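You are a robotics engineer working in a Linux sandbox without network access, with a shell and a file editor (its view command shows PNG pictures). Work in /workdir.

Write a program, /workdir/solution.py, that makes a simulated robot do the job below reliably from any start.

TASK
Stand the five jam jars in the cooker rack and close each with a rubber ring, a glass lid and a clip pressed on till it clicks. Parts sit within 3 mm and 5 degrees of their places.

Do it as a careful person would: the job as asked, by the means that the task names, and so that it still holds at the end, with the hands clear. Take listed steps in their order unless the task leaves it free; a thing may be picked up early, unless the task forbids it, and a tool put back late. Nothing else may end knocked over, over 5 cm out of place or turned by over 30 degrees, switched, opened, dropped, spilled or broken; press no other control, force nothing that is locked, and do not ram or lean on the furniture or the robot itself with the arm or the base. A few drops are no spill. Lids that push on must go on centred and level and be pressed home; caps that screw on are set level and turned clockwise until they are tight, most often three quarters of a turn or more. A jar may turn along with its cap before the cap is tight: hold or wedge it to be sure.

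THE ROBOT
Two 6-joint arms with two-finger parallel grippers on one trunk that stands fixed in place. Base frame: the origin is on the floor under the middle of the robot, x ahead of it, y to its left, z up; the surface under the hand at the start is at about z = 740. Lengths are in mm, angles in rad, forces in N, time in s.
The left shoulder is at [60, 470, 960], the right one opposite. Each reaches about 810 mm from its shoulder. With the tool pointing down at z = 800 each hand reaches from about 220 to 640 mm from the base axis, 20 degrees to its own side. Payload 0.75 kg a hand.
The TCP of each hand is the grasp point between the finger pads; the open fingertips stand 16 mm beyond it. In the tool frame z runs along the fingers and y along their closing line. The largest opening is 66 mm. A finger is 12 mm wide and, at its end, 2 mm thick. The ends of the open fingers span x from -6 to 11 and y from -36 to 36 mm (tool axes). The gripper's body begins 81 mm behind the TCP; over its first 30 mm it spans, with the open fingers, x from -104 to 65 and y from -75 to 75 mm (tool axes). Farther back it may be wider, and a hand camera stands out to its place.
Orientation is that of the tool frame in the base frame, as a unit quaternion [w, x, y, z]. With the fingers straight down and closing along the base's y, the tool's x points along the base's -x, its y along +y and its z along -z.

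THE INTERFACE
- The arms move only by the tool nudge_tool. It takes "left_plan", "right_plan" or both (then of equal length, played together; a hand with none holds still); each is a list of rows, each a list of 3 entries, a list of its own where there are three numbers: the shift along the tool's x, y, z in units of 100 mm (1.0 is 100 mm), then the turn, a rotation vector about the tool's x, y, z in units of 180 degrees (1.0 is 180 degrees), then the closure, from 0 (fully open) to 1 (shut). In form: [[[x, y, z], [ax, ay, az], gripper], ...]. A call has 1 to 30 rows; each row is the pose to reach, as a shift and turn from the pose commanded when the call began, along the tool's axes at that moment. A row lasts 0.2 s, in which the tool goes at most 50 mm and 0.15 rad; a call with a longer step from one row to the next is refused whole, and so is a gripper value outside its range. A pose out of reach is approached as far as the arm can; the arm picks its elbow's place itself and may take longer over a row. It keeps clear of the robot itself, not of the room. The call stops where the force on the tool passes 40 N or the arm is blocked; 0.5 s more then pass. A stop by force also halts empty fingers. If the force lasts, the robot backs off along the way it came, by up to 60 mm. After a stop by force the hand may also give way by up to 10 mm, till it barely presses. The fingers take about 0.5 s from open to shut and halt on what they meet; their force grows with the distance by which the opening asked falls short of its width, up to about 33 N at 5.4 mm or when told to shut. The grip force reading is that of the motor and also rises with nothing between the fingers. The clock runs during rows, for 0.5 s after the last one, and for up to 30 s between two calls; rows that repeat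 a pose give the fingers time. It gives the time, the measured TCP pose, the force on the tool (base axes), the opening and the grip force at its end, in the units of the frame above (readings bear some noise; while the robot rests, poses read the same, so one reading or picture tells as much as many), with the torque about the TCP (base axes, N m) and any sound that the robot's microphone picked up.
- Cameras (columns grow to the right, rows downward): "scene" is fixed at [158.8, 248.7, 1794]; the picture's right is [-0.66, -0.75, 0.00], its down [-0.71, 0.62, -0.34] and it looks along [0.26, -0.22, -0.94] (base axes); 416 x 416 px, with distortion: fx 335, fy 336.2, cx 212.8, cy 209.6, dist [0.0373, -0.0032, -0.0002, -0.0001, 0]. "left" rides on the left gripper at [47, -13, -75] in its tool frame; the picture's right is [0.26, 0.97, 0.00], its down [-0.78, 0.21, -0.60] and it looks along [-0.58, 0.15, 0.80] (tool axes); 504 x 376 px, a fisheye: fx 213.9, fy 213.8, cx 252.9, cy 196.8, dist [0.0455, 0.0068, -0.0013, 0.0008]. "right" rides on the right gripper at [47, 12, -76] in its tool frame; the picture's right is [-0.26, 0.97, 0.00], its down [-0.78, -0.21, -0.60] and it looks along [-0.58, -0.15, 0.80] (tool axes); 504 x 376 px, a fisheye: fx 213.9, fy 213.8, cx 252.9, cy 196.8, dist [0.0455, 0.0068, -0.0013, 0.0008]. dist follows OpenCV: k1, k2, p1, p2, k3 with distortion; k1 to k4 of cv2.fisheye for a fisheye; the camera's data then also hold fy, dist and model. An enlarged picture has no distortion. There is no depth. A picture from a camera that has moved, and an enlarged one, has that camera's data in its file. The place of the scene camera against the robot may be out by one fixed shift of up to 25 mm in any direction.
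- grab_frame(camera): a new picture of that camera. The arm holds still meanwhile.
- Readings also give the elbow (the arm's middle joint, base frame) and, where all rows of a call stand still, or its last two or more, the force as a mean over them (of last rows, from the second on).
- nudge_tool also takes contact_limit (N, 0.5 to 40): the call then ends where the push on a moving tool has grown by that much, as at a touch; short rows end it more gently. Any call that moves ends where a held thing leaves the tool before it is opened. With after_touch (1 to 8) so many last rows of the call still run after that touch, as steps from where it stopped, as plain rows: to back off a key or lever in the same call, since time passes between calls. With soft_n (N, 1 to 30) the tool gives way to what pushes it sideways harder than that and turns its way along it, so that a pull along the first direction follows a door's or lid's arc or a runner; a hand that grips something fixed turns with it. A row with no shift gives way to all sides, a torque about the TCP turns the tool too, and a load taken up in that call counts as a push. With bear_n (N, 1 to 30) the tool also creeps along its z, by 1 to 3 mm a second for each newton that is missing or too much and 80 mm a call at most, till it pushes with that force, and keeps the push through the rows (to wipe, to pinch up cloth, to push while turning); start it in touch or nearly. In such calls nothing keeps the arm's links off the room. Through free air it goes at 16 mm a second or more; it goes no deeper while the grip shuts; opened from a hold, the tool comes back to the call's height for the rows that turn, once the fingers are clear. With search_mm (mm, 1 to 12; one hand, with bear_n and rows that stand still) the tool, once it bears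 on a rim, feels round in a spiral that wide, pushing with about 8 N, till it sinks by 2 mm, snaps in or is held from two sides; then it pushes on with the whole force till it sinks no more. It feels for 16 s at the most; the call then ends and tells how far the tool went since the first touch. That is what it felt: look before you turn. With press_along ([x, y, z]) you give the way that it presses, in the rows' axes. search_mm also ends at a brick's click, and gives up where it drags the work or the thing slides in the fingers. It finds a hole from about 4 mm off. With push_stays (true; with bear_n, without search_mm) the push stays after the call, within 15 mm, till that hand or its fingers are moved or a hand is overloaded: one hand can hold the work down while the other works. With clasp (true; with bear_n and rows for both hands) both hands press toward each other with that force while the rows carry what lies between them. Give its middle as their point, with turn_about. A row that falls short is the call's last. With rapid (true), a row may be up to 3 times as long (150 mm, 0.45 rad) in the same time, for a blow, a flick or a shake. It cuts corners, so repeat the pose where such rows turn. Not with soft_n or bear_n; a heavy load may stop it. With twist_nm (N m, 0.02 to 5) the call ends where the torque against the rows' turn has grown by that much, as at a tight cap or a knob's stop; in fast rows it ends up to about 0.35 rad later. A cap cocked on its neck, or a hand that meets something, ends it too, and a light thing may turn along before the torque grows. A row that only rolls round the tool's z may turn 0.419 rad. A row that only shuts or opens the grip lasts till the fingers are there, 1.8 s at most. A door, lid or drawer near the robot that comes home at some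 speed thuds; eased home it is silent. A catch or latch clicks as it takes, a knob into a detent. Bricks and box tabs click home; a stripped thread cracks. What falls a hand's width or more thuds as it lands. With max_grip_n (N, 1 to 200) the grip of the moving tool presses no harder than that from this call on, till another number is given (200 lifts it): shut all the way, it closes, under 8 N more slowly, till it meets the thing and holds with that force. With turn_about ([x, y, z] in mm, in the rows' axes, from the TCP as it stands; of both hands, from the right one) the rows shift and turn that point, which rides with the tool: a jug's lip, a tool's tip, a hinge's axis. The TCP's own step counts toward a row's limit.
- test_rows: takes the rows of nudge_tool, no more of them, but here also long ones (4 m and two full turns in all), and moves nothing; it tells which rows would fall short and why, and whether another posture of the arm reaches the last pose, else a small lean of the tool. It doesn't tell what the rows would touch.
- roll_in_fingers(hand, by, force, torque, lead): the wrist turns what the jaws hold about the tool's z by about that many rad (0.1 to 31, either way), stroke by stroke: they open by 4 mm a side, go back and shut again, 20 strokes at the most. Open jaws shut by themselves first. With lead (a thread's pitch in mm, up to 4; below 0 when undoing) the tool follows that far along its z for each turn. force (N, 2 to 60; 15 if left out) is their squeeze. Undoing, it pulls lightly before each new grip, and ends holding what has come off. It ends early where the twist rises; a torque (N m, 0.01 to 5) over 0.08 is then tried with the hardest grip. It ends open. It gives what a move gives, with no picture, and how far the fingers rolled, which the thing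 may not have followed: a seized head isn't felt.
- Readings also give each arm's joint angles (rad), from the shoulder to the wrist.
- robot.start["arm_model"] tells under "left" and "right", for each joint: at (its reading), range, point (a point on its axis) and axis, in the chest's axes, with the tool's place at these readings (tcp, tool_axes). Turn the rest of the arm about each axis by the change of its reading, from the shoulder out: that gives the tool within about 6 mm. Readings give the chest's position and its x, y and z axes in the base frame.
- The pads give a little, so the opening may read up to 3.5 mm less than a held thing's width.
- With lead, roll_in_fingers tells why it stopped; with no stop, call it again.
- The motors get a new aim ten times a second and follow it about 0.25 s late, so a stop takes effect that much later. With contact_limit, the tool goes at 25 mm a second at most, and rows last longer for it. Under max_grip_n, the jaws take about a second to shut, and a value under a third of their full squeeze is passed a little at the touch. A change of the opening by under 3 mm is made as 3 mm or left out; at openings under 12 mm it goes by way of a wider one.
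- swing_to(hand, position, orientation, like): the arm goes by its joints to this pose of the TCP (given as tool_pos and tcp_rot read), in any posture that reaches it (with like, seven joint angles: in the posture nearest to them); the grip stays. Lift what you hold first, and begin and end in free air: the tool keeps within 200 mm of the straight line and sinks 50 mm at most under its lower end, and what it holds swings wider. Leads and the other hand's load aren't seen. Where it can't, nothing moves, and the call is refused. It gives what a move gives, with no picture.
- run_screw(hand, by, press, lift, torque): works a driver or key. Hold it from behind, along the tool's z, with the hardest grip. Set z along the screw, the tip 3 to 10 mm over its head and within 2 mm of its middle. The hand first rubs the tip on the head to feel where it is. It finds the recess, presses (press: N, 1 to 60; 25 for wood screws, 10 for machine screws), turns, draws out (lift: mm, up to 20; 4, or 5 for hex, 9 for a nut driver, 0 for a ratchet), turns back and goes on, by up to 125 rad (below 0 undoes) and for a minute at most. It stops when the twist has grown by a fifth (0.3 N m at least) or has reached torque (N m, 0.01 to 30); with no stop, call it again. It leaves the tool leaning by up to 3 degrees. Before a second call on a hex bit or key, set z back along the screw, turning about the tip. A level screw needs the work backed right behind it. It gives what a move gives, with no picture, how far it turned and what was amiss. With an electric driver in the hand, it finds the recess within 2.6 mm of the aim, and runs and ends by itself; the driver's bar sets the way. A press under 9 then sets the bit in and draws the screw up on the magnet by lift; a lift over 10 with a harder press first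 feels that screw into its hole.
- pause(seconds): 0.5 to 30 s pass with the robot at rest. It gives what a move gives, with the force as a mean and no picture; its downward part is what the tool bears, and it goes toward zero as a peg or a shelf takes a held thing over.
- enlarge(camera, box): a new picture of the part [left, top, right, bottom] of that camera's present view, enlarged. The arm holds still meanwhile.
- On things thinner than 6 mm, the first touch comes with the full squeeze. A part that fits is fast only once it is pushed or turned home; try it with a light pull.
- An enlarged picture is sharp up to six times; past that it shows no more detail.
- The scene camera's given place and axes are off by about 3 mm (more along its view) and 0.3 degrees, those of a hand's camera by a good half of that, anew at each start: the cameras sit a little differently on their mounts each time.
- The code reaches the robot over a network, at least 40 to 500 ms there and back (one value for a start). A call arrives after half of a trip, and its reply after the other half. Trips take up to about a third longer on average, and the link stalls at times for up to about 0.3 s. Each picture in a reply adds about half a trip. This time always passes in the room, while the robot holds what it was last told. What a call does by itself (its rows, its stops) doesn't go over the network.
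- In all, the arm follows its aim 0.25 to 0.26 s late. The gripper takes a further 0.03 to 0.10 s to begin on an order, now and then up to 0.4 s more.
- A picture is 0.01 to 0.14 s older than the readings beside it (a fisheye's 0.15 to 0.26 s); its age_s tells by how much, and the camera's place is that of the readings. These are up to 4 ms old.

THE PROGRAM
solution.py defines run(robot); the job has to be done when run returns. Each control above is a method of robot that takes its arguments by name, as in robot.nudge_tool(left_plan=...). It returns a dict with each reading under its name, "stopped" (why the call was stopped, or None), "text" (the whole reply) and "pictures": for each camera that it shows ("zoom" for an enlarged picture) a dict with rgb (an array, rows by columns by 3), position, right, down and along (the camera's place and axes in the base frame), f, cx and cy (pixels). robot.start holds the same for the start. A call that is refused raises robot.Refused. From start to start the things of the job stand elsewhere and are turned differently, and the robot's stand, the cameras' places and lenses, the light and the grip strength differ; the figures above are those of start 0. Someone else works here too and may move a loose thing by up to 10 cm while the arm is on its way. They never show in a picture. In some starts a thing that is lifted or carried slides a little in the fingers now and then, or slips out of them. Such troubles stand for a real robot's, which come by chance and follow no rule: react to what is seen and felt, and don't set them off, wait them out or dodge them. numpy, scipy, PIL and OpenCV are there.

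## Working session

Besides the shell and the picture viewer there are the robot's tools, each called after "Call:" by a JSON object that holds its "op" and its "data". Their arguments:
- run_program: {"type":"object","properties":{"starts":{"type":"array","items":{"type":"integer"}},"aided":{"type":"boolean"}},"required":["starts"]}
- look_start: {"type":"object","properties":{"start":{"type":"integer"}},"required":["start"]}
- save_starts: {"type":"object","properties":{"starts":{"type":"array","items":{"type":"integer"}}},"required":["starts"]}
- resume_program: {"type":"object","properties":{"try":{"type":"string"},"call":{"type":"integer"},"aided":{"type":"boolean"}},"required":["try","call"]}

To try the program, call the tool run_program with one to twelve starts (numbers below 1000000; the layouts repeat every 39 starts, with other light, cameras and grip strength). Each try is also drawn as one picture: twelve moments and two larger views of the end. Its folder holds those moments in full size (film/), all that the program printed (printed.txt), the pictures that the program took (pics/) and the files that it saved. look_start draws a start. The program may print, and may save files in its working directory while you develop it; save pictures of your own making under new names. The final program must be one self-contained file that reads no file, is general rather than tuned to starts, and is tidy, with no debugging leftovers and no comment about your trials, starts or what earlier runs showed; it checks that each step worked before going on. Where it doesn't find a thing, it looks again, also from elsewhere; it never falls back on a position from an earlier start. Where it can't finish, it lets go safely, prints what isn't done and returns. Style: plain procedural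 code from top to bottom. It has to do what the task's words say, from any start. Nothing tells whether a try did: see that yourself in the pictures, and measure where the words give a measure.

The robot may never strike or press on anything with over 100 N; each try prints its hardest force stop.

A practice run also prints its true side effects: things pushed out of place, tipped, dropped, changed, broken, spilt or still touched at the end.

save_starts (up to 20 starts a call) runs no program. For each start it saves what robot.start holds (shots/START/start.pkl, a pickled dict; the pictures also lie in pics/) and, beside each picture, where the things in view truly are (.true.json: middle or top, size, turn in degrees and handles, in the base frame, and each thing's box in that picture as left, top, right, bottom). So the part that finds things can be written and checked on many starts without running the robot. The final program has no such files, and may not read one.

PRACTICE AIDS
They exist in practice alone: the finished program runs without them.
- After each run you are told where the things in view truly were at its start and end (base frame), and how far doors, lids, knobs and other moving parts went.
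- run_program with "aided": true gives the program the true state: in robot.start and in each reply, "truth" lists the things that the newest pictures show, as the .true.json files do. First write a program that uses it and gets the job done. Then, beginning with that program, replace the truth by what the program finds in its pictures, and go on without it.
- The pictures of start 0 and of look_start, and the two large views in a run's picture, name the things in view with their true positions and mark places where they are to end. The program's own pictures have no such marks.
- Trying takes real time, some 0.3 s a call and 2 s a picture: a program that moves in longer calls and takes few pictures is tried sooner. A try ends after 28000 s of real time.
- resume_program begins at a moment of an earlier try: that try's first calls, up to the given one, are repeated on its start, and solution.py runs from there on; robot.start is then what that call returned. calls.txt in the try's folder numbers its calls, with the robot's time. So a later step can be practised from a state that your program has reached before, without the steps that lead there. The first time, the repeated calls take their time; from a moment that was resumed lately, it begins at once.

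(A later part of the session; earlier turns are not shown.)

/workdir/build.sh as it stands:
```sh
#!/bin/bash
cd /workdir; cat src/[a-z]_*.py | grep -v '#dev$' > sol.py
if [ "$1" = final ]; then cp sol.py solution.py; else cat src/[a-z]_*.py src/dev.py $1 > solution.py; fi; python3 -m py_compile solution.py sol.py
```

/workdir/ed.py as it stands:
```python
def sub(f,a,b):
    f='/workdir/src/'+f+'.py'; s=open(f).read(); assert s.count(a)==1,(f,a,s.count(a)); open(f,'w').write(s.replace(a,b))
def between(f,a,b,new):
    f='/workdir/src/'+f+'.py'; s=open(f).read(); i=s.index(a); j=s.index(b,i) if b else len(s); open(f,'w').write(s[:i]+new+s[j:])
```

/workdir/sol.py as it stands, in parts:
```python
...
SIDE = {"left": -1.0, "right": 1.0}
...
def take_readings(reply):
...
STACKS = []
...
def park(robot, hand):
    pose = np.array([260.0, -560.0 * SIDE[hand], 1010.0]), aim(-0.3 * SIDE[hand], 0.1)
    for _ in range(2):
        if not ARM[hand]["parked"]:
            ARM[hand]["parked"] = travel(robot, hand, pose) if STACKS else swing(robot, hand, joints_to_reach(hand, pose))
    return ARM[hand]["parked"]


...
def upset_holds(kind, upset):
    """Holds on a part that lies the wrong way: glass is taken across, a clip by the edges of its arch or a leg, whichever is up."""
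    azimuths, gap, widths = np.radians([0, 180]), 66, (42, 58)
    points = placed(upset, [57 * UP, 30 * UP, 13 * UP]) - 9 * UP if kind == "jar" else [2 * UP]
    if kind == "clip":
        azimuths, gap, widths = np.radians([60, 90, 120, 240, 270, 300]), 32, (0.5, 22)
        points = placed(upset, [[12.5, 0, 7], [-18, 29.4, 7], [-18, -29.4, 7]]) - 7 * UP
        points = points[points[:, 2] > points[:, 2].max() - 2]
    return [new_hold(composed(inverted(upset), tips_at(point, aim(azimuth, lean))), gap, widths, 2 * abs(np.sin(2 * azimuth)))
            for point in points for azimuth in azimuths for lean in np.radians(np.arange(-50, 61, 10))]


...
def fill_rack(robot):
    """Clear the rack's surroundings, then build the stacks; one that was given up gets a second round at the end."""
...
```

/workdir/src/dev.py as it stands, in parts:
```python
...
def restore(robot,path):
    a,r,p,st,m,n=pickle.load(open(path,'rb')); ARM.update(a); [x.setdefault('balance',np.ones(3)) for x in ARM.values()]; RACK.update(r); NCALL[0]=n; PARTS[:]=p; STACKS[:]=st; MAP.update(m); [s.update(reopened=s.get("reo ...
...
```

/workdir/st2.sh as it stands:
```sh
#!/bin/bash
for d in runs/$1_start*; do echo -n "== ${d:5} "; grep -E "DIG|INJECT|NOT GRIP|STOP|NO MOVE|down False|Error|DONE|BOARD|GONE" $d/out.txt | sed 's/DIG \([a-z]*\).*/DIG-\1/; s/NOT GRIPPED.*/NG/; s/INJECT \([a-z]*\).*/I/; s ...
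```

```bash
cd /workdir; ls exp; grep -l "resume(" exp/* | head; python3 - <<'E'
from ed import *
sub('e_plan','azimuths, gap, widths = np.radians([0, 180]), 66, (42, 58)','azimuths, gap, widths = np.radians([-30, 0, 30, 150, 180, 210]), 66, (42, 62)')
E
cat > exp/resend.py <<'E'
import glob
CAP[0]=3000
def main(robot):
    restore(robot,glob.glob('/workdir/runs/'+RUN+'/end_*.pkl')[0]); take_readings(robot.start)
    for s in STACKS: s['tries']=0
    fill_rack(robot)
    for hand in SIDE: park(robot,hand)
RUN='042_start241'
E
./build.sh exp/resend.py; tail -3 runs/042_start241/calls.txt; sed -n 115,160p runs/042_start241/out.txt; grep -B8 -A12 "down False" runs/042_start240/out.txt
```

```text
body.py
common.py
common_old.py
drop.py
e1.py
e10.py
e11.py
e2.py
e3.py
e4.py
e5.py
e6.py
e7.py
e8.py
e9.py
full.py
rackdrop.py
exp/e8.py
794 1116.7 s enlarge
795 1119.2 s swing_to
796 1120.0 s nudge_tool
[506]   under ring 0.89 [ 0.1 -0.1  0. ] deg [0. 0. 0.]
[513] down True miss [0.5 0.  1.3] F [-1.7 -2.2  3.7] 54.9
[516]   sight lid 0.95 [0.7 0.8 1.2] deg [0. 0. 0.]
[516] MOVE clip left -40 66 1.61 [345.8 451.4 740. ] -> [570.5  60.2 821.4] seat
[523]   sight clip 0.93 [-0.3  0.6  0.6] deg [0.  0.  0.2]
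[529] grip clip 61.2 miss [ 0.3  0.5 -0. ] F [-3.4 -0.1  1.7] 61.2
[537]   HELD WIDE clip 0.83 [ 0.6 -4.7 -4.7] deg [22.4  0.1 -0. ]
[537]   under lid 0.81 [ 0.4 -0.2  0.6] deg [0. 0. 0.]
[541]   held clip 0.87 [-0.1  0.4  0.2] deg [-1.1 -0.1 -0.4]
[541]   under lid 0.75 [ 0.4 -0.3  0.5] deg [0. 0. 0.]
[547] down False miss [ 1.8 -1.7  9.3] F [-7.1  4.1  7.9] 61.4
[553]   held clip 0.88 [-0.   0.1  0.1] deg [-0.5  0.  -0. ]
[553]   under lid 0.73 [ 1.1 -0.3  0.3] deg [0. 0. 0.]
[559] down False miss [ 0.9 -1.2  7.4] F [-7.2  4.8  8.2] 61.4
[560] PUT FAILED 61.4
[574]   sight clip 0.93 [-3.6  0.2  0.5] deg [0.  0.  0.1]
[578] rack seen [-0.2 -0.   0. ] 0.04
[578] MOVE lid left 32 66 0.48 [570.5  67.2 810. ] -> [570.5  67.2 810. ] seat
[582]   sight lid 0.89 [ 2.6 -0.6  0.7] deg [0. 0. 0.]
[586] rack seen [-0.1 -0.3  0. ] 0.1
[586] MOVE clip left -40 66 1.6 [342.  452.2 741.1] -> [573.1  59.5 821.4] seat
[590]   sight clip 0.94 [-0.3  0.1 -0.5] deg [ 0.   0.  -0.1]
[596] grip clip 61.2 miss [ 0.7 -0.5 -0.2] F [-2.9  0.1  1.6] 61.2
[604]   held clip 0.86 [-0.7 -0.6  0.9] deg [-0.3  0.1 -0.1]
[604]   under lid 0.79 [-0.4 -0.4  0.6] deg [0. 0. 0.]
[612] down True miss [-0.6  0.7  2.4] F [-5.4  3.9  2.7] 61.2
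[619] press 30 F [-6.6  4.  25. ] moved [ 0.7 -0.4 -2. ] 0.73 ['heard: snap']
[623]   left clip 0.89 [-1.   0.4  0.6] deg [-0.4 -0.2  0. ]
[623] MOVE clip left -40 66 1.21 [416.8 288.9 740. ] -> [517.2 129.1 821.4] seat
[630]   sight clip 0.95 [0.3 0.5 0.8] deg [0.  0.  0.3]
[637] grip clip 61.0 miss [-0.   0.1 -1. ] F [-1.6  0.5  1.8] 61.0
[643]   held clip 0.84 [-0.   0.5 -0.4] deg [-0.6 -0.1 -0.9]
[643]   under lid 0.8 [-0.3  1.7 -0.2] deg [0. 0. 0.]
[649] down True miss [-0.1 -1.   3. ] F [-2.1  1.6  4.7] 61.0
[652] press 14 F [-1.7  1.8 14.7] moved [-0.   0.3 -1.6] 0.41 ['heard: snap']
[656]   left clip 0.9 [-0.1 -0.5  1.7] deg [-0.7  0.3  0.5]
[656] MOVE clip left 20 17 4.58 [301.8 235.6 740. ] -> [310. -60. 740.] relay
[661]   sight clip 0.89 [0.3 0.4 0.3] deg [0.  0.  0.2]
[667] grip clip 0.0 miss [ 0.4 -0.3 -0.1] F [ 0.4 -0.9  1. ] 0.0
[667] NOT GRIPPED [ 0.4 -0.3 -0.1] F [ 0.4 -0.9  1. ]
[675]   sight clip 0.91 [-19.1  -0.2   1. ] deg [  -0.    -0.  -113.6]
[678] rack seen [-0.1 -0.1  0. ] -0.13
[678] MOVE clip left -40 66 2.65 [355.  197.8 741. ] -> [517.1 -14.5 821.4] seat
[682]   sight clip 0.96 [ 0.5  0.3 -0.8] deg [0.  0.  0.2]
[688] grip clip 61.2 miss [ 0.4 -0.   0.1] F [-1.5  2.9  1.6] 61.2
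[696]   held clip 0.88 [ 0.1 -0.3 -0.1] deg [ 0.1 -0.3 -0.1]
[274]   sight jar 0.89 [ 1.3 -1.2 -0.7] deg [0. 0. 0.]
[274] kept state
[274] MOVE ring right 32 32 2.25 [ 544.5 -286.2  760. ] -> [479.   92.4 808. ] seat
[281]   sight ring 1.02 [ 0.2 -0.3 -0.4] deg [0. 0. 0.]
[281]    cover 0.82 tilt 0.0
[289] grip ring 12.3 miss [1.5 1.3 0.3] F [-2.2 -1.2  1.9] 13.4
[295]   held ring 0.79 [-2.   0.6  0.1] deg [ 0.4 -0.8  1.3]
[295]   under jar 0.8 [-0.  -0.7  0. ] deg [0. 0. 0.]
[298] down False miss [-2.8 -2.4 15.2] F [-2.9 -4.7  0.8] 12.3
[304]   held ring 0.97 [-0.2  0.1  0.1] deg [0.1 0.  0.3]
[304]   under jar 0.79 [ 0.1 -0.3  0. ] deg [0. 0. 0.]
[309] down True miss [ 0.1 -0.5  0.4] F [-1.7 -2.5  2.6] 12.3
[313]   sight ring 1.02 [ 0.2 -0.4 -0. ] deg [0. 0. 0.]
[313]    cover 0.89 tilt 0.0
[313] MOVE ring right 20 32 1.77 [ 609.8 -150.4  760. ] -> [535.7  24.1 808. ] seat
[318]   sight ring 1.03 [ 1.1  0.5 -0.1] deg [0. 0. 0.]
[318]    cover 0.87 tilt 0.0
[325] grip ring 12.5 miss [2.4 0.6 2.4] F [-1.8 -0.8  2. ] 13.87
[331]   held ring 0.73 [ 1.  -0.   0.2] deg [ 0.1  0.1 -0.9]
[331]   under jar 0.81 [-0.1 -0.4  0. ] deg [0. 0. 0.]
[336] down True miss [-0.9 -1.3 -0.1] F [1.5 0.8 1.3] 12.5
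```

Call:
{"op": "resume_program", "data": {"try": "042_start241", "call": 796}}

```text
start 241: the program ran to its end; ended at 1439 s after 202 calls; force stops 0; side effects: none; picture: runs/043_start241/film.png
truly, at the start (base frame, mm): cooker rack middle [484.0, 69.0, 761.0], turned -91.0 degrees; jam jar middle [487.0, 504.0, 773.0], turned -136.0 degrees; rubber ring middle [590.0, -124.0, 761.0], turned -70.0 degrees; glass lid middle [352.0, -337.0, 745.0], turned 89.0 degrees; jam jar middle [579.0, 509.0, 773.0], turned -7.0 degrees; rubber ring middle [590.0, -207.0, 761.0], turned -125.0 degrees; glass lid middle [407.0, -181.0, 745.0], turned 5.0 degrees; jam jar middle [519.0, 273.0, 773.0], turned -53.0 degrees; rubber ring middle [589.0, -295.0, 761.0], turned -85.0 degrees; glass lid middle [428.0, -286.0, 745.0], turned -90.0 degrees; jam jar middle [378.0, 371.0, 773.0], turned 74.0 degrees; rubber ring middle [512.0, -168.0, 761.0], turned -50.0 degrees; glass lid middle [319.0, -111.0, 745.0], turned 104.0 degrees; jam jar middle [786.0, 411.0, 773.0], turned -175.0 degrees; rubber ring middle [510.0, -250.0, 761.0], turned -105.0 degrees; glass lid middle [316.0, -241.0, 745.0], turned -41.0 degrees
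truly, at the end (base frame, mm): cooker rack middle [484.0, 69.0, 761.0], turned -91.0 degrees; jam jar middle [424.0, 26.0, 781.0], turned -128.0 degrees; rubber ring middle [506.0, -9.0, 809.0], turned -30.0 degrees; glass lid middle [426.0, 115.0, 816.0], turned 13.0 degrees; jam jar middle [562.0, 67.0, 781.0], turned -37.0 degrees; rubber ring middle [559.0, 65.0, 809.0], turned -46.0 degrees; glass lid middle [563.0, 67.0, 816.0], turned 111.0 degrees; jam jar middle [507.0, -5.0, 781.0], turned -22.0 degrees; rubber ring middle [421.0, 24.0, 809.0], turned -60.0 degrees; glass lid middle [425.0, 26.0, 816.0], turned 150.0 degrees; jam jar middle [510.0, 139.0, 781.0], turned 150.0 degrees; rubber ring middle [425.0, 111.0, 809.0], turned -14.0 degrees; glass lid middle [510.0, 139.0, 816.0], turned 120.0 degrees; jam jar middle [425.0, 116.0, 781.0], turned 18.0 degrees; rubber ring middle [508.0, 135.0, 809.0], turned -29.0 degrees; glass lid middle [507.0, -6.0, 816.0], turned -145.0 degrees
```

```bash
cd /workdir; head -50 runs/043_start241/out.txt; tail -3 runs/043_start241/out.txt
```

```text
[796] MOVE jar left 53 66 10.22 [780.5 379.4 762.8] -> [473.5 351.4 761.6] relay
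[800]   upset jar 0.76 [ 0.2  0.3 -0.6] deg [-0.2 -0.1 -0.4]
[807] grip jar 48.5 miss [1.4 0.7 0.9] F [-1.5  0.3  2.2] 13.22
[819]   upset jar 0.83 [-0.7  7.9  0.1] deg [11.6 26.1 15.6]
[819] MOVE jar left 63 66 0.12 [472.8 359.3 761.7] -> [390. 200. 740.] relay
[824]   upset jar 0.9 [ 0.7 -0.5  1.1] deg [-1.5  0.4  0.6]
[831] grip jar 54.7 miss [-0.  -0.4  0.8] F [-0.8 -0.1  2.7] 13.22
[845]   sight jar 0.92 [ 1.8 -3.   0.4] deg [0. 0. 0.]
[845] MOVE jar left 20 66 0.4 [391.8 197.  740.4] -> [431.9 111.  748. ] seat
[852]   sight jar 0.84 [-0.  -0.3 -0.9] deg [  0.   0. -45.]
[860] grip jar 54.9 miss [-0.8 -0.3 -0.8] F [-0.2  0.8  3.8] 54.9
[866]   held jar 0.85 [ 0.3 -0.5  0.2] deg [ 0.2  0.1 -0.3]
[866]   under socket 0.7 [0.  1.1 0. ] deg [0. 0. 0.]
[871] down True miss [-0.6  0.9  0.8] F [-2.7  1.1  3.2] 54.9
[874]   sight jar 0.82 [-0.5  0.2 -0. ] deg [0. 0. 0.]
[874] MOVE ring right 20 32 3.74 [ 527.1 -167.2  760. ] -> [431.5 112.2 808. ] seat
[881]   sight ring 1.02 [ 0.7  0.2 -0.1] deg [0. 0. 0.]
[881]    cover 0.88 tilt 0.0
[887] grip ring 12.4 miss [ 0.  -1.1 -0.2] F [-0.3 -0.8  2.8] 12.67
[893]   held ring 0.81 [-0.4 -0.5  0.2] deg [ 0.7 -0.2 -0.2]
[893]   under jar 0.72 [ 0.  -0.1  0. ] deg [0. 0. 0.]
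[899] down True miss [-0.4 -0.5  1.1] F [-1.3 -0.5  2.9] 12.4
[903]   sight ring 1.04 [0.3 0.3 0.4] deg [0. 0. 0.]
[903]    cover 0.95 tilt 0.0
[903] MOVE lid right 32 66 0.99 [ 368.4 -340.9  740. ] -> [431.8 112.5 810. ] seat
[908]   sight lid 0.91 [ 1.3 -0.2  0.3] deg [0. 0. 0.]
[913] grip lid 54.2 miss [ 1.2  0.3 -0.1] F [-2.5 -0.4  3.1] 54.2
[921]   held lid 0.77 [ 1.  -0.5 -0.1] deg [ 0.1 -0.2  0.3]
[921]   under ring 0.97 [-0.3 -0.4 -0.7] deg [0. 0. 0.]
[926] down True miss [ 1.  -1.   1.8] F [0.5 0.7 2. ] 54.2
[929]   sight lid 0.96 [ 0.9 -1.3  1.3] deg [0. 0. 0.]
[929] MOVE clip left 20 17 4.95 [592.1 376.5 740. ] -> [330. 340. 740.] relay
[936]   sight clip 0.9 [-0.9  0.7  0.8] deg [ 0.   0.  -0.2]
[942] grip clip 1.4 miss [-0.6 -0.1 -0.5] F [-0.2  0.2  1.3] 1.4
[957]   sight clip 0.94 [ 1.4 -1.   0.8] deg [0. 0. 4.]
[957] MOVE clip left -40 66 1.27 [331.4 339.  740.8] -> [434.3 104.  821.4] seat
[962]   sight clip 0.96 [-0.5  0.4 -0.4] deg [ 0.  0. -0.]
[968] grip clip 61.2 miss [-0.1  0.1 -0.2] F [-2.5  2.1  2.7] 61.2
[976]   held clip 0.8 [ 0.  -0.2  0.1] deg [-0.2  0.4 -0.3]
[976]   under lid 0.72 [ 0.1  1.  -0.1] deg [0. 0. 0.]
[982] down True miss [ 0.9 -0.4  2.7] F [-0.2  0.4  2.1] 61.2
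[991] press 38 F [-2.3  3.4 30.6] moved [ 0.3  0.6 -1.9] 0.19 ['heard: snap']
[995]   left clip 0.86 [0.8 0.6 1.1] deg [-0.7 -0.1  0.3]
[998] kept end
[998] real 397.67 cpu 31.5
[998] DONE [4, 4, 4, 4, 4]
[998] kept end
[998] real 397.67 cpu 31.5
[998] DONE [4, 4, 4, 4, 4]
```

```bash
cd /workdir; ./build.sh exp/rackdrop.py
```

```text
(no output)
```

Call:
{"op": "run_program", "data": {"starts": [168,169,172,173,174,175,158,159], "aided": true}}

```text
start 168: the program ran to its end; ended at 3766 s after 2403 calls; force stops 0; side effects: none; picture: runs/044_start168/film.png
truly, at the start (base frame, mm): cooker rack middle [541.0, 15.0, 761.0], turned -91.0 degrees; jam jar middle [764.0, 299.0, 773.0], turned -91.0 degrees; rubber ring middle [648.0, -197.0, 761.0], turned -66.0 degrees; glass lid middle [370.0, -82.0, 745.0], turned -116.0 degrees; jam jar middle [674.0, 291.0, 773.0], turned 18.0 degrees; rubber ring middle [654.0, -279.0, 761.0], turned -121.0 degrees; glass lid middle [475.0, -245.0, 745.0], turned -95.0 degrees; jam jar middle [366.0, 97.0, 773.0], turned 150.0 degrees; rubber ring middle [659.0, -367.0, 761.0], turned -81.0 degrees; glass lid middle [467.0, -331.0, 745.0], turned 4.0 degrees; jam jar middle [565.0, 344.0, 773.0], turned -41.0 degrees; rubber ring middle [573.0, -246.0, 761.0], turned -46.0 degrees; glass lid middle [385.0, -197.0, 745.0], turned -4.0 degrees; jam jar middle [425.0, 390.0, 773.0], turned -155.0 degrees; rubber ring middle [577.0, -328.0, 761.0], turned -101.0 degrees; glass lid middle [368.0, -306.0, 745.0], turned -23.0 degrees
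truly, at the end (base frame, mm): 
EXC

start 169: the program ran to its end; ended at 2526 s after 1439 calls; force stops 1, the hardest at 40 N; side effects: none; picture: runs/044_start169/film.png
truly, at the start (base frame, mm): cooker rack middle [482.0, -7.0, 761.0], turned -96.0 degrees; jam jar middle [705.0, 312.0, 773.0], turned 156.0 degrees; rubber ring middle [599.0, -239.0, 761.0], turned -67.0 degrees; glass lid middle [304.0, -138.0, 745.0], turned 165.0 degrees; jam jar middle [285.0, 318.0, 773.0], turned 20.0 degrees; rubber ring middle [603.0, -321.0, 761.0], turned -122.0 degrees; glass lid middle [411.0, -245.0, 745.0], turned -52.0 degrees; jam jar middle [613.0, 405.0, 773.0], turned -18.0 degrees; rubber ring middle [606.0, -410.0, 761.0], turned -82.0 degrees; glass lid middle [407.0, -384.0, 745.0], turned 54.0 degrees; jam jar middle [376.0, 310.0, 773.0], turned 19.0 degrees; rubber ring middle [522.0, -287.0, 761.0], turned -47.0 degrees; glass lid middle [308.0, 69.0, 745.0], turned 90.0 degrees; jam jar middle [529.0, 194.0, 773.0], turned -83.0 degrees; rubber ring middle [526.0, -369.0, 761.0], turned -102.0 degrees; glass lid middle [308.0, -268.0, 745.0], turned 86.0 degrees
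truly, at the end (base frame, mm): cooker rack middle [483.0, -7.0, 761.0], turned -95.0 degrees; jam jar middle [561.0, -13.0, 781.0], turned 114.0 degrees; rubber ring middle [414.0, -50.0, 809.0], turned -60.0 degrees; glass lid middle [502.0, -80.0, 816.0], turned -165.0 degrees; jam jar middle [427.0, 43.0, 781.0], turned 126.0 degrees; rubber ring middle [513.0, 58.0, 809.0], turned -32.0 degrees; glass lid middle [427.0, 42.0, 816.0], turned 71.0 degrees; jam jar middle [418.0, -48.0, 781.0], turned -60.0 degrees; glass lid middle [561.0, -13.0, 816.0], turned -152.0 degrees; jam jar middle [502.0, -80.0, 781.0], turned 147.0 degrees; rubber ring middle [430.0, 44.0, 809.0], turned 122.0 degrees; glass lid middle [516.0, 61.0, 816.0], turned -179.0 degrees; jam jar middle [515.0, 62.0, 781.0], turned -85.0 degrees; rubber ring middle [504.0, -83.0, 809.0], turned 28.0 degrees; glass lid middle [418.0, -48.0, 816.0], turned -34.0 degrees; jar clip middle [473.0, 359.0, 747.0], turned -72.0 degrees
Not done: the place near x 564, y -15 lacks its clip.
Not done: the place near x 516, y 58 lacks its clip.
Not done: the place near x 429, y 37 lacks its clip.
Not done: the place near x 422, y -54 lacks its clip.
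Not done: the place near x 507, y -83 lacks its clip.

start 172: the program ran to its end; ended at 1280 s after 850 calls; force stops 0; side effects: none; picture: runs/044_start172/film.png
truly, at the start (base frame, mm): cooker rack middle [487.0, -36.0, 761.0], turned 94.0 degrees; jam jar middle [476.0, 441.0, 773.0], turned 173.0 degrees; rubber ring middle [594.0, -249.0, 761.0], turned -66.0 degrees; glass lid middle [261.0, -120.0, 745.0], turned 130.0 degrees; jam jar middle [704.0, 286.0, 773.0], turned -165.0 degrees; rubber ring middle [600.0, -331.0, 761.0], turned -121.0 degrees; glass lid middle [428.0, -300.0, 745.0], turned -90.0 degrees; jam jar middle [580.0, 359.0, 773.0], turned -20.0 degrees; rubber ring middle [605.0, -419.0, 761.0], turned -81.0 degrees; glass lid middle [329.0, -339.0, 745.0], turned -98.0 degrees; jam jar middle [497.0, 226.0, 773.0], turned 43.0 degrees; rubber ring middle [519.0, -298.0, 761.0], turned -46.0 degrees; glass lid middle [313.0, -220.0, 745.0], turned -64.0 degrees; jam jar middle [605.0, 223.0, 773.0], turned -46.0 degrees; rubber ring middle [523.0, -380.0, 761.0], turned -101.0 degrees; glass lid middle [302.0, -444.0, 745.0], turned 178.0 degrees
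truly, at the end (base frame, mm): cooker rack middle [487.0, -36.0, 761.0], turned 94.0 degrees; jam jar middle [551.0, -77.0, 781.0], turned 140.0 degrees; rubber ring middle [409.0, -42.0, 809.0], turned -75.0 degrees; glass lid middle [471.0, -110.0, 816.0], turned 146.0 degrees; jam jar middle [459.0, 33.0, 781.0], turned 132.0 degrees; glass lid middle [546.0, 11.0, 816.0], turned 15.0 degrees; jam jar middle [470.0, -111.0, 781.0], turned 25.0 degrees; rubber ring middle [470.0, -115.0, 809.0], turned 168.0 degrees; glass lid middle [552.0, -78.0, 816.0], turned 38.0 degrees; jam jar middle [412.0, -41.0, 781.0], turned 24.0 degrees; rubber ring middle [548.0, -77.0, 809.0], turned -83.0 degrees; glass lid middle [460.0, 34.0, 816.0], turned -168.0 degrees; jam jar middle [547.0, 11.0, 781.0], turned -91.0 degrees; glass lid middle [413.0, -41.0, 816.0], turned -1.0 degrees; jar clip middle [311.0, 68.0, 747.0], turned 169.0 degrees; jar clip middle [413.0, 153.0, 747.0], turned 73.0 degrees
Not done: the place near x 411, y -24 lacks its clip.
Not done: the place near x 468, y -94 lacks its clip.
Not done: the place near x 550, y -62 lacks its clip.
Not done: the place near x 544, y 27 lacks its clip.
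Not done: the place near x 458, y 50 lacks its clip.

start 173: the program ran to its end; ended at 3389 s after 2403 calls; force stops 0; side effects: jam ring on the floor; picture: runs/044_start173/film.png
truly, at the start (base frame, mm): cooker rack middle [445.0, -93.0, 761.0], turned -94.0 degrees; jam jar middle [410.0, 311.0, 773.0], turned -129.0 degrees; rubber ring middle [534.0, -315.0, 761.0], turned -72.0 degrees; glass lid middle [257.0, -259.0, 745.0], turned 104.0 degrees; jam jar middle [619.0, 230.0, 773.0], turned 23.0 degrees; rubber ring middle [532.0, -398.0, 761.0], turned -127.0 degrees; glass lid middle [250.0, -150.0, 745.0], turned -84.0 degrees; jam jar middle [305.0, 282.0, 773.0], turned 68.0 degrees; rubber ring middle [527.0, -486.0, 761.0], turned -87.0 degrees; glass lid middle [346.0, -389.0, 745.0], turned -3.0 degrees; jam jar middle [500.0, 428.0, 773.0], turned -155.0 degrees; rubber ring middle [454.0, -357.0, 761.0], turned -52.0 degrees; glass lid middle [247.0, -355.0, 745.0], turned -16.0 degrees; jam jar middle [424.0, 141.0, 773.0], turned -120.0 degrees; rubber ring middle [450.0, -439.0, 761.0], turned -107.0 degrees; glass lid middle [294.0, -473.0, 745.0], turned -142.0 degrees
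truly, at the end (base frame, mm): cooker rack middle [446.0, -93.0, 761.0], turned -94.0 degrees; jam jar middle [476.0, -22.0, 781.0], turned 62.0 degrees; rubber ring middle [391.0, -47.0, 809.0], turned 43.0 degrees; glass lid middle [315.0, -332.0, 745.0], turned -85.0 degrees; jam jar middle [380.0, -136.0, 781.0], turned -1.0 degrees; glass lid middle [250.0, -150.0, 745.0], turned -84.0 degrees; jam jar middle [389.0, -45.0, 781.0], turned 172.0 degrees; rubber ring middle [395.0, -109.0, 786.0], turned 160.0 degrees; glass lid middle [476.0, -22.0, 816.0], turned 128.0 degrees; jam jar middle [522.0, -97.0, 781.0], turned 165.0 degrees; rubber ring middle [243.0, -1142.0, 1.0], turned 111.0 degrees; glass lid middle [247.0, -355.0, 745.0], turned -16.0 degrees; jam jar middle [466.0, -168.0, 781.0], turned -87.0 degrees; rubber ring middle [525.0, -98.0, 809.0], turned 71.0 degrees; glass lid middle [309.0, -417.0, 745.0], turned -143.0 degrees; jar clip middle [401.0, 218.0, 747.0], turned 174.0 degrees
EXC

start 174: the program ran to its end; ended at 3906 s after 2394 calls; force stops 0; side effects: none; picture: runs/044_start174/film.png
truly, at the start (base frame, mm): cooker rack middle [495.0, 8.0, 761.0], turned -85.0 degrees; jam jar middle [661.0, 467.0, 773.0], turned -18.0 degrees; rubber ring middle [589.0, -180.0, 761.0], turned -70.0 degrees; glass lid middle [299.0, -141.0, 745.0], turned -45.0 degrees; jam jar middle [610.0, 215.0, 773.0], turned -80.0 degrees; rubber ring middle [590.0, -263.0, 761.0], turned -125.0 degrees; glass lid middle [417.0, -209.0, 745.0], turned -156.0 degrees; jam jar middle [353.0, 243.0, 773.0], turned 123.0 degrees; rubber ring middle [589.0, -351.0, 761.0], turned -85.0 degrees; glass lid middle [712.0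, -254.0, 745.0], turned 11.0 degrees; jam jar middle [314.0, 122.0, 773.0], turned -65.0 degrees; rubber ring middle [511.0, -225.0, 761.0], turned -50.0 degrees; glass lid middle [378.0, -356.0, 745.0], turned 29.0 degrees; jam jar middle [484.0, 244.0, 773.0], turned 79.0 degrees; rubber ring middle [510.0, -307.0, 761.0], turned -105.0 degrees; glass lid middle [312.0, -233.0, 745.0], turned -28.0 degrees
truly, at the end (base frame, mm): cooker rack middle [498.0, 12.0, 761.0], turned -83.0 degrees; jam jar middle [433.0, 48.0, 781.0], turned -31.0 degrees; rubber ring middle [514.0, 88.0, 809.0], turned -167.0 degrees; glass lid middle [514.0, 85.0, 816.0], turned 46.0 degrees; jam jar middle [530.0, -56.0, 781.0], turned -23.0 degrees; rubber ring middle [432.0, 51.0, 809.0], turned -171.0 degrees; glass lid middle [531.0, -56.0, 816.0], turned 115.0 degrees; jam jar middle [514.0, 85.0, 781.0], turned -39.0 degrees; rubber ring middle [532.0, -53.0, 809.0], turned -20.0 degrees; glass lid middle [712.0, -254.0, 745.0], turned 11.0 degrees; jam jar middle [443.0, -37.0, 781.0], turned -127.0 degrees; rubber ring middle [435.0, -35.0, 813.0], turned 177.0 degrees; glass lid middle [573.0, 21.0, 816.0], turned -165.0 degrees; jam jar middle [573.0, 22.0, 781.0], turned -179.0 degrees; rubber ring middle [569.0, 24.0, 809.0], turned -125.0 degrees; glass lid middle [433.0, 48.0, 816.0], turned -113.0 degrees
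Not done: the place near x 567, y 16 lacks its clip.
Not done: the place near x 505, y 77 lacks its clip.
Not done: the place near x 426, y 36 lacks its clip.
Not done: the place near x 442, y -51 lacks its ring, lid, clip.
Not done: the place near x 528, y -63 lacks its clip.

start 175: the program ran to its end; ended at 2515 s after 1583 calls; force stops 0; side effects: none; picture: runs/044_start175/film.png
truly, at the start (base frame, mm): cooker rack middle [459.0, -35.0, 761.0], turned 0.0 degrees; jam jar middle [576.0, 318.0, 773.0], turned -105.0 degrees; rubber ring middle [593.0, -207.0, 761.0], turned -70.0 degrees; glass lid middle [428.0, -214.0, 745.0], turned -90.0 degrees; jam jar middle [592.0, 151.0, 773.0], turned 6.0 degrees; rubber ring middle [593.0, -289.0, 761.0], turned -125.0 degrees; glass lid middle [348.0, -285.0, 745.0], turned -91.0 degrees; jam jar middle [476.0, 292.0, 773.0], turned 126.0 degrees; rubber ring middle [593.0, -378.0, 761.0], turned -85.0 degrees; glass lid middle [707.0, -386.0, 745.0], turned 133.0 degrees; jam jar middle [298.0, 236.0, 773.0], turned -88.0 degrees; rubber ring middle [515.0, -251.0, 761.0], turned -50.0 degrees; glass lid middle [318.0, -200.0, 745.0], turned 159.0 degrees; jam jar middle [296.0, 152.0, 773.0], turned 95.0 degrees; rubber ring middle [514.0, -334.0, 761.0], turned -105.0 degrees; glass lid middle [337.0, -405.0, 745.0], turned -12.0 degrees
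truly, at the end (base frame, mm): cooker rack middle [460.0, -34.0, 761.0], turned 0.0 degrees; jam jar middle [461.0, 41.0, 781.0], turned -178.0 degrees; rubber ring middle [414.0, -100.0, 809.0], turned -32.0 degrees; glass lid middle [532.0, -11.0, 816.0], turned 165.0 degrees; jam jar middle [531.0, -11.0, 781.0], turned 178.0 degrees; glass lid middle [506.0, -95.0, 816.0], turned 164.0 degrees; jam jar middle [416.0, -97.0, 781.0], turned -144.0 degrees; rubber ring middle [530.0, -15.0, 809.0], turned -21.0 degrees; glass lid middle [417.0, -96.0, 816.0], turned -122.0 degrees; jam jar middle [388.0, -10.0, 781.0], turned -43.0 degrees; rubber ring middle [506.0, -99.0, 809.0], turned -1.0 degrees; glass lid middle [461.0, 40.0, 816.0], turned 23.0 degrees; jam jar middle [505.0, -95.0, 781.0], turned -132.0 degrees; rubber ring middle [385.0, -11.0, 809.0], turned -78.0 degrees; glass lid middle [389.0, -10.0, 816.0], turned -56.0 degrees; jar clip middle [472.0, 455.0, 747.0], turned -173.0 degrees
Not done: the place near x 464, y 34 lacks its clip.
Not done: the place near x 394, y -18 lacks its clip.
Not done: the place near x 424, y -104 lacks its clip.
Not done: the place near x 512, y -101 lacks its clip.
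Not done: the place near x 535, y -16 lacks its clip.

start 158: the program ran to its end; ended at 1583 s after 975 calls; force stops 0; side effects: none; picture: runs/044_start158/film.png
truly, at the start (base frame, mm): cooker rack middle [516.0, 39.0, 761.0], turned -94.0 degrees; jam jar middle [330.0, 211.0, 773.0], turned 106.0 degrees; rubber ring middle [571.0, -211.0, 761.0], turned -71.0 degrees; glass lid middle [305.0, 40.0, 745.0], turned 139.0 degrees; jam jar middle [461.0, 489.0, 773.0], turned -172.0 degrees; rubber ring middle [571.0, -293.0, 761.0], turned -126.0 degrees; glass lid middle [388.0, -186.0, 745.0], turned 83.0 degrees; jam jar middle [560.0, 451.0, 773.0], turned 30.0 degrees; rubber ring middle [570.0, -382.0, 761.0], turned -86.0 degrees; glass lid middle [310.0, -388.0, 745.0], turned 131.0 degrees; jam jar middle [420.0, 290.0, 773.0], turned 50.0 degrees; rubber ring middle [493.0, -254.0, 761.0], turned -51.0 degrees; glass lid middle [301.0, -131.0, 745.0], turned 46.0 degrees; jam jar middle [571.0, 280.0, 773.0], turned -44.0 degrees; rubber ring middle [491.0, -337.0, 761.0], turned -106.0 degrees; glass lid middle [323.0, -292.0, 745.0], turned 149.0 degrees
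truly, at the end (base frame, mm): cooker rack middle [516.0, 39.0, 761.0], turned -94.0 degrees; jam jar middle [452.0, 0.0, 781.0], turned -152.0 degrees; rubber ring middle [550.0, 110.0, 809.0], turned -78.0 degrees; glass lid middle [546.0, 108.0, 816.0], turned -131.0 degrees; jam jar middle [546.0, 108.0, 781.0], turned 100.0 degrees; rubber ring middle [589.0, 30.0, 809.0], turned -62.0 degrees; glass lid middle [460.0, 85.0, 816.0], turned -157.0 degrees; jam jar middle [459.0, 85.0, 781.0], turned -16.0 degrees; rubber ring middle [534.0, -41.0, 809.0], turned -16.0 degrees; glass lid middle [452.0, 0.0, 816.0], turned -93.0 degrees; jam jar middle [535.0, -37.0, 781.0], turned 126.0 degrees; rubber ring middle [449.0, -3.0, 809.0], turned -55.0 degrees; glass lid middle [593.0, 33.0, 816.0], turned 74.0 degrees; jam jar middle [592.0, 33.0, 781.0], turned -118.0 degrees; rubber ring middle [456.0, 85.0, 809.0], turned -85.0 degrees; glass lid middle [535.0, -36.0, 816.0], turned -91.0 degrees
Not done: the place near x 584, y 39 lacks its clip.
Not done: the place near x 538, y 114 lacks its clip.
Not done: the place near x 452, y 91 lacks its clip.
Not done: the place near x 444, y 6 lacks its clip.
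Not done: the place near x 526, y -30 lacks its clip.

start 159: the program ran to its end; ended at 2165 s after 1498 calls; force stops 0; side effects: none; picture: runs/044_start159/film.png
truly, at the start (base frame, mm): cooker rack middle [556.0, 98.0, 761.0], turned -106.0 degrees; jam jar middle [786.0, 409.0, 773.0], turned -129.0 degrees; rubber ring middle [643.0, -162.0, 761.0], turned -70.0 degrees; glass lid middle [463.0, -112.0, 745.0], turned -94.0 degrees; jam jar middle [626.0, 313.0, 773.0], turned -119.0 degrees; rubber ring middle [644.0, -244.0, 761.0], turned -125.0 degrees; glass lid middle [445.0, -209.0, 745.0], turned -86.0 degrees; jam jar middle [517.0, 352.0, 773.0], turned -72.0 degrees; rubber ring middle [644.0, -333.0, 761.0], turned -85.0 degrees; glass lid middle [381.0, -349.0, 745.0], turned -156.0 degrees; jam jar middle [655.0, 420.0, 773.0], turned 164.0 degrees; rubber ring middle [565.0, -206.0, 761.0], turned -50.0 degrees; glass lid middle [361.0, 1.0, 745.0], turned -152.0 degrees; jam jar middle [325.0, 260.0, 773.0], turned 141.0 degrees; rubber ring middle [565.0, -289.0, 761.0], turned -105.0 degrees; glass lid middle [364.0, -161.0, 745.0], turned 100.0 degrees
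truly, at the end (base frame, mm): cooker rack middle [557.0, 98.0, 761.0], turned -105.0 degrees; jam jar middle [510.0, 156.0, 781.0], turned -174.0 degrees; glass lid middle [511.0, 156.0, 816.0], turned -4.0 degrees; jam jar middle [600.0, 160.0, 781.0], turned -120.0 degrees; glass lid middle [563.0, 20.0, 816.0], turned 20.0 degrees; jam jar middle [633.0, 76.0, 781.0], turned 178.0 degrees; glass lid middle [381.0, -349.0, 745.0], turned -156.0 degrees; jam jar middle [563.0, 21.0, 781.0], turned 121.0 degrees; rubber ring middle [559.0, 18.0, 809.0], turned -57.0 degrees; glass lid middle [600.0, 160.0, 816.0], turned -137.0 degrees; jam jar middle [489.0, 71.0, 781.0], turned 65.0 degrees; rubber ring middle [599.0, 165.0, 809.0], turned -163.0 degrees; glass lid middle [633.0, 76.0, 816.0], turned 131.0 degrees; jar clip middle [783.0, 517.0, 747.0], turned -37.0 degrees; jar clip middle [339.0, 403.0, 747.0], turned 135.0 degrees; jar clip middle [422.0, 504.0, 747.0], turned 95.0 degrees
Not done: the place near x 609, y 87 lacks its clip.
Not done: the place near x 577, y 171 lacks its clip.
Not done: the place near x 488, y 167 lacks its clip.
Not done: the place near x 462, y 81 lacks its ring, lid, clip.
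Not done: the place near x 538, y 31 lacks its clip.
```

```bash
cd /workdir; ./st2.sh 044; cat lm.sh
```

```text
== 044_start158 298:I 429:DF 488:I 631:I 652:DIG-lid 705:DIG-lid 975:DONE [3, 3, 3, 3, 3] 

== 044_start159 171:NG 372:I 489:NG 574:NG 663:SLIP 904:NM-ring 1257:NM-ring 1496:DONE [3, 3, 3, 1, 3] 

== 044_start168 261:SLIP 406:I 431:DIG-ring 457:DIG-ring 483:DIG-ring 725:SLIP 725:I 824:I 1185:NM-lid 1458:NM-lid 1474:DIG-lid 1549:DIG-lid 1589:SLIP 1629:DIG-lid 1712:DIG-lid 1786:DIG-lid 2004:SLIP 2022:DIG-ring 2048:DIG-ring 2073:DIG-ring 2101:DIG-ring 2126:DIG-ring 2320:DIG-ring 2348:DIG-ring 2373:DIG-ring     if NCALL[0]>CAP[0]: raise RuntimeError('cap') RuntimeError: cap 2401:DONE [0, 0, 0, 1, 1] 

== 044_start169 322:I 341:DIG-ring 515:I 542:FORCE 542:NG 558:DIG-ring 813:I 829:DIG-lid 904:DIG-lid 955:DIG-lid 1327:DF 1338:DF 1348:DF 1439:DONE [3, 3, 3, 3, 3] 

== 044_start172 298:I 317:DIG-ring 329:SLIP 499:I 523:DIG-ring 661:SLIP 815:NG 850:DONE [3, 3, 3, 3, 3] 

== 044_start173 293:I 323:NG 488:I 507:DIG-ring 558:DIG-ring 867:I 883:DIG-lid 944:NG 958:NG 972:NG 978:DIG-lid 1052:DIG-lid 1105:DIG-lid 1105:DIG-lid 1325:DIG-lid 1383:NG 1400:NG 1414:NG 1420:DIG-lid 1471:DIG-lid 1471:DIG-lid 1525:DIG-lid 1525:DIG-lid 1727:DIG-lid 1738:NG 2056:NM-ring 2341:DF 2353:DF 2365:DF     if NCALL[0]>CAP[0]: raise RuntimeError('cap') RuntimeError: cap 2401:DONE [2, 3, 2, 2, 1] 

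== 044_start174 178:SLIP 399:I 424:DIG-ring 463:DIG-ring 588:I 608:DIG-ring 706:SLIP 845:I 861:DIG-lid 914:DIG-lid 1070:SLIP 1070:DF 1100:SLIP 1127:NG 1134:DIG-ring 1170:NG 1190:NG 1210:NG 1219:DIG-ring 1255:NG 1278:NG 1298:NG 1307:DIG-ring 1373:NG 1395:NG 1416:NG 1425:DIG-ring 1493:NG 1513:NG 1536:NG 1545:DIG-ring 1633:NG 1656:NG 1676:NG 1844:NG 1865:NG 1886:NG 1895:DIG-ring 1931:NG 2008:NG 2222:NM-ring 2239:NM-ring 2361:NM-ring 2376:NM-ring 2394:DONE [3, 3, 3, 1, 3] 

== 044_start175 234:DF 321:I 341:DIG-ring 451:I 470:DIG-ring 807:I 1054:NM-lid 1069:NM-lid 1079:DIG-lid 1161:DIG-lid 1456:DF 1466:DF 1478:DF 1581:DONE [3, 3, 3, 3, 3] 

#!/bin/bash
# lm.sh 040_start165 from to : compact log
awk -v a=$2 -v b=$3 '{n=substr($1,2)+0} n>=a && n<=b' runs/$1/out.txt | grep -vE "rack seen|  cover|under |^\[[0-9]*\] +held|TEXT" | sed -E 's/ +/ /g; s/\[ /[/g; s/DIG (.*) \{.place.: array\((.*)\), .done.: ([0-9]).*/DIG \1 stack \2 done \3/' | cut -c1-${4:-125}
```

```bash
cd /workdir; ./lm.sh 044_start159 340 1000 | grep -vE "down True|grip lid"
```

```text
[352] sight ring 1.01 [-0.5 0.9 0.4] deg [0. 0. 0.]
[352] MOVE ring right 32 32 5.93 [621.7 -150.1 760. ] -> [462.4 81.2 808. ] seat
[359] sight ring 1.05 [-0.4 -0.1 0.8] deg [0. 0. 0.]
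[367] grip ring 11.2 miss [0.1 0.5 -2.1] F [-2.2 -1.2 1.6] 12.99
[372] INJECT [505.7 87.8 748. ]
[374] PUT FAILED 0.0
[380] stray 0.19 [535.9 -190.7 654. ]
[385] stray 0.8 [525. 94.7 741.8]
[391] sight ring 0.99 [-3.3 0.4 6.7] deg [0. 0. 0.]
[394] MOVE ring left 8 17 26.78 [521.7 95.1 748.5] -> [490. 340. 746.] relay
[398] sight ring 1.02 [-0.1 0. -1.1] deg [0. 0. 0.]
[404] grip ring 5.0 miss [0.9 -0.6 2.7] F [-3.6 2.7 2.2] 5.0
[417] sight ring 1.0 [-0.7 0. -5.9] deg [0. 0. 0.]
[417] MOVE ring right 32 32 6.53 [620.9 -322.5 760. ] -> [462.4 81.2 808. ] seat
[424] sight ring 1.04 [-0.1 0.4 1.2] deg [0. 0. 0.]
[431] grip ring 12.3 miss [1.3 1.2 0.3] F [-2.1 -0.7 1.9] 13.47
[447] sight ring 1.05 [0.8 0.3 0.3] deg [0. 0. 0.]
[447] MOVE ring left 32 32 2.08 [464.6 82.5 808.3] -> [605.5 88.2 808. ] seat
[454] sight ring 1.05 [0.1 0.4 -0.7] deg [0. 0. 0.]
[461] grip ring 11.2 miss [-0.5 -1.6 0.5] F [0.5 -2.6 3.2] 12.4
[477] sight ring 0.98 [-1.2 1.7 3.1] deg [-3.9 -5.7 -0. ]
[477] MOVE ring left 32 32 5.08 [605.1 90.3 811.1] -> [605.5 88.2 808. ] seat
[482] sight ring 0.99 [0. 0.3 -0.2] deg [-4. -5.8 -0. ]
[489] grip ring 0.0 miss [-0.1 0.3 1.3] F [0.7 -0.4 1.7] 12.81
[489] NOT GRIPPED [-0.1 0.3 1.3] F [0.7 -0.4 1.7]
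[496] stray 0.96 [611.3 86.2 811.7]
[502] sight ring 1.02 [2.7 -3. -5.2] deg [0. 0. 0.]
[505] MOVE ring left 32 32 4.23 [614.1 83.2 806.5] -> [605.5 88.2 808. ] seat
[509] sight ring 1.0 [-3.2 3.4 5.4] deg [2.8 8.1 0. ]
[516] grip ring 11.8 miss [-0.4 -0.5 -1.4] F [2. -1.4 2.5] 12.84
[531] sight ring 1.05 [0.8 -0.3 -0.4] deg [0. 0. 0.]
[531] MOVE ring left 20 32 2.38 [489.3 340. 740.1] -> [488.2 168. 808. ] seat
[536] sight ring 1.01 [-0.3 0.6 -0.1] deg [0. 0. 0.]
[543] grip ring 10.4 miss [3.7 -1.5 2.3] F [4.8 -1.4 -0.6] 10.4
[559] sight ring 1.02 [0.8 -0.9 -0.2] deg [0. 0. 0.]
[559] MOVE ring right 32 32 2.24 [620.8 -236.2 760. ] -> [536.5 32.7 808. ] seat
[566] sight ring 1.05 [0.5 1.2 0.7] deg [0. 0. 0.]
[574] grip ring 0.0 miss [1.6 1.7 3.8] F [5.1 3.6 -2. ] 13.05
[574] NOT GRIPPED [1.6 1.7 3.8] F [5.1 3.6 -2. ]
[581] stray 0.97 [596.2 -243.7 760.5]
[587] sight ring 1.02 [-0.3 0.5 0.6] deg [0. 0. 0.]
[592] MOVE ring right 32 32 2.57 [542.7 -193.3 760. ] -> [536.5 32.7 808. ] seat
[598] sight ring 1.04 [1.8 -1.7 0.5] deg [0. 0. 0.]
[605] grip ring 12.3 miss [3.2 0.2 1.8] F [-2.1 -0.6 1.7] 13.93
[620] sight ring 1.05 [-0.4 -1.2 0.6] deg [0. 0. 0.]
[620] MOVE ring right 20 17 9.65 [595.8 -243.2 761. ] -> [330. -60. 746.] relay
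[625] sight ring 0.95 [0.4 -0.5 -3.9] deg [4.3 -20.3 -0. ]
[634] grip ring 4.5 miss [2.1 0.1 5. ] F [-5. -1.9 5.5] 12.83
[648] sight ring 1.02 [-1.4 -1.9 -6.1] deg [0. 0. 0.]
[648] MOVE ring left 32 32 2.96 [328.6 -61.9 739.9] -> [462.4 81.2 808. ] seat
[655] sight ring 1.02 [0. -0. 0.] deg [0. 0. 0.]
[661] grip ring 10.9 miss [-0.8 -2.3 2.2] F [-2.9 5.1 3.1] 10.9
[663] STOP stopped in row 5 (left hand): the held thing left the tool; the commanded pose is now the measured one
[663] PUT FAILED 0.0
[671] stray 0.29 [188. 7.2 602.7]
[676] stray 0.0 None
[681] stray 0.0 None
[684] stray 0.0 None
[689] stray 0.41 [458.2 166.5 642.4]
[698] stray 0.21 [270.7 190.4 745.9]
[703] stray 0.25 [484.7 63.7 807.8]
[706] stray 0.25 [759.2 -174.3 792.6]
[709] stray 0.11 [319.5 -309.8 866.6]
[712] stray 0.0 None
[717] stray 0.0 None
[720] stray 0.14 [580. 232.5 857.6]
[723] stray 0.34 [743.7 20.4 820. ]
[728] stray 0.29 [768.7 -127.1 727.7]
[731] stray 0.08 [739.9 -245.1 833.4]
[736] stray 0.0 None
[739] stray 0.0 None
[742] stray 0.0 None
[745] stray 0.0 None
[748] stray 0.0 None
[751] stray 0.0 None
[754] stray 0.0 None
[757] stray 0.23 [220.7 143.4 759.6]
[762] stray 0.22 [204.7 -57.7 743.7]
[765] stray 0.16 [573.4 2.3 833.1]
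[768] stray 0.16 [196.6 -182.4 768.1]
[773] stray 0.3 [192.9 238.4 645. ]
[776] stray 0.0 None
[779] stray 0.0 None
[784] stray 0.26 [746.9 -163.5 726. ]
[787] stray 0.0 None
[790] stray 0.0 None
[795] stray 0.0 None
[798] stray 0.17 [191.7 372.2 820.9]
[801] stray 0.0 None
[804] stray 0.27 [827.2 -18. 757.5]
[809] stray 0.26 [779.4 -163. 726.7]
[812] stray 0.0 None
[815] stray 0.0 None
[820] stray 0.0 None
[823] stray 0.0 None
[826] stray 0.0 None
[829] stray 0.0 None
[832] stray 0.16 [480.2 187.4 759.8]
[835] stray 0.25 [211.5 121.7 703.8]
[840] stray 0.23 [144.9 -60.1 701.2]
[843] stray 0.0 None
[848] stray 0.28 [178.3 247.1 670.9]
[851] stray 0.0 None
[854] stray 0.18 [580.8 160.6 704.1]
[859] stray 0.26 [772.1 -137.9 739.4]
[862] stray 0.13 [731.7 -197.6 728.8]
[865] stray 0.0 None
[868] stray 0.17 [169.3 -236. 818.2]
[873] stray 0.0 None
[876] stray 0.0 None
[879] stray 0.28 [154.2 346.5 681.2]
[882] stray 0.13 [530.4 123. 780.2]
[887] stray 0.0 None
[890] stray 0.0 None
[893] stray 0.0 None
[898] stray 0.13 [147.4 478.9 835.6]
[901] stray 0.0 None
[904] stray 0.0 None
[904] NO MOVE ring []
[907] stray 0.0 None
[910] stray 0.0 None
[913] stray 0.34 [455.7 171.6 649.3]
[922] stray 0.2 [277. 187.6 757.3]
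[927] stray 0.0 None
[930] stray 0.14 [568.6 6.5 848.8]
[935] stray 0.0 None
[938] stray 0.14 [582.4 227.8 844.1]
[941] stray 0.32 [808.8 11.4 792.8]
[946] stray 0.2 [677.2 -200.7 847.6]
[949] stray 0.0 None
[954] stray 0.0 None
[957] stray 0.0 None
[960] stray 0.0 None
[963] stray 0.0 None
[968] stray 0.3 [766.7 -133.2 731.6]
[971] stray 0.08 [321.9 -318.7 874.3]
[974] stray 0.0 None
[977] stray 0.08 [745.9 -223.8 796.5]
[982] stray 0.0 None
[985] stray 0.0 None
[988] stray 0.0 None
[991] stray 0.0 None
[994] stray 0.0 None
[997] stray 0.39 [182.4 149.5 500.4]
```

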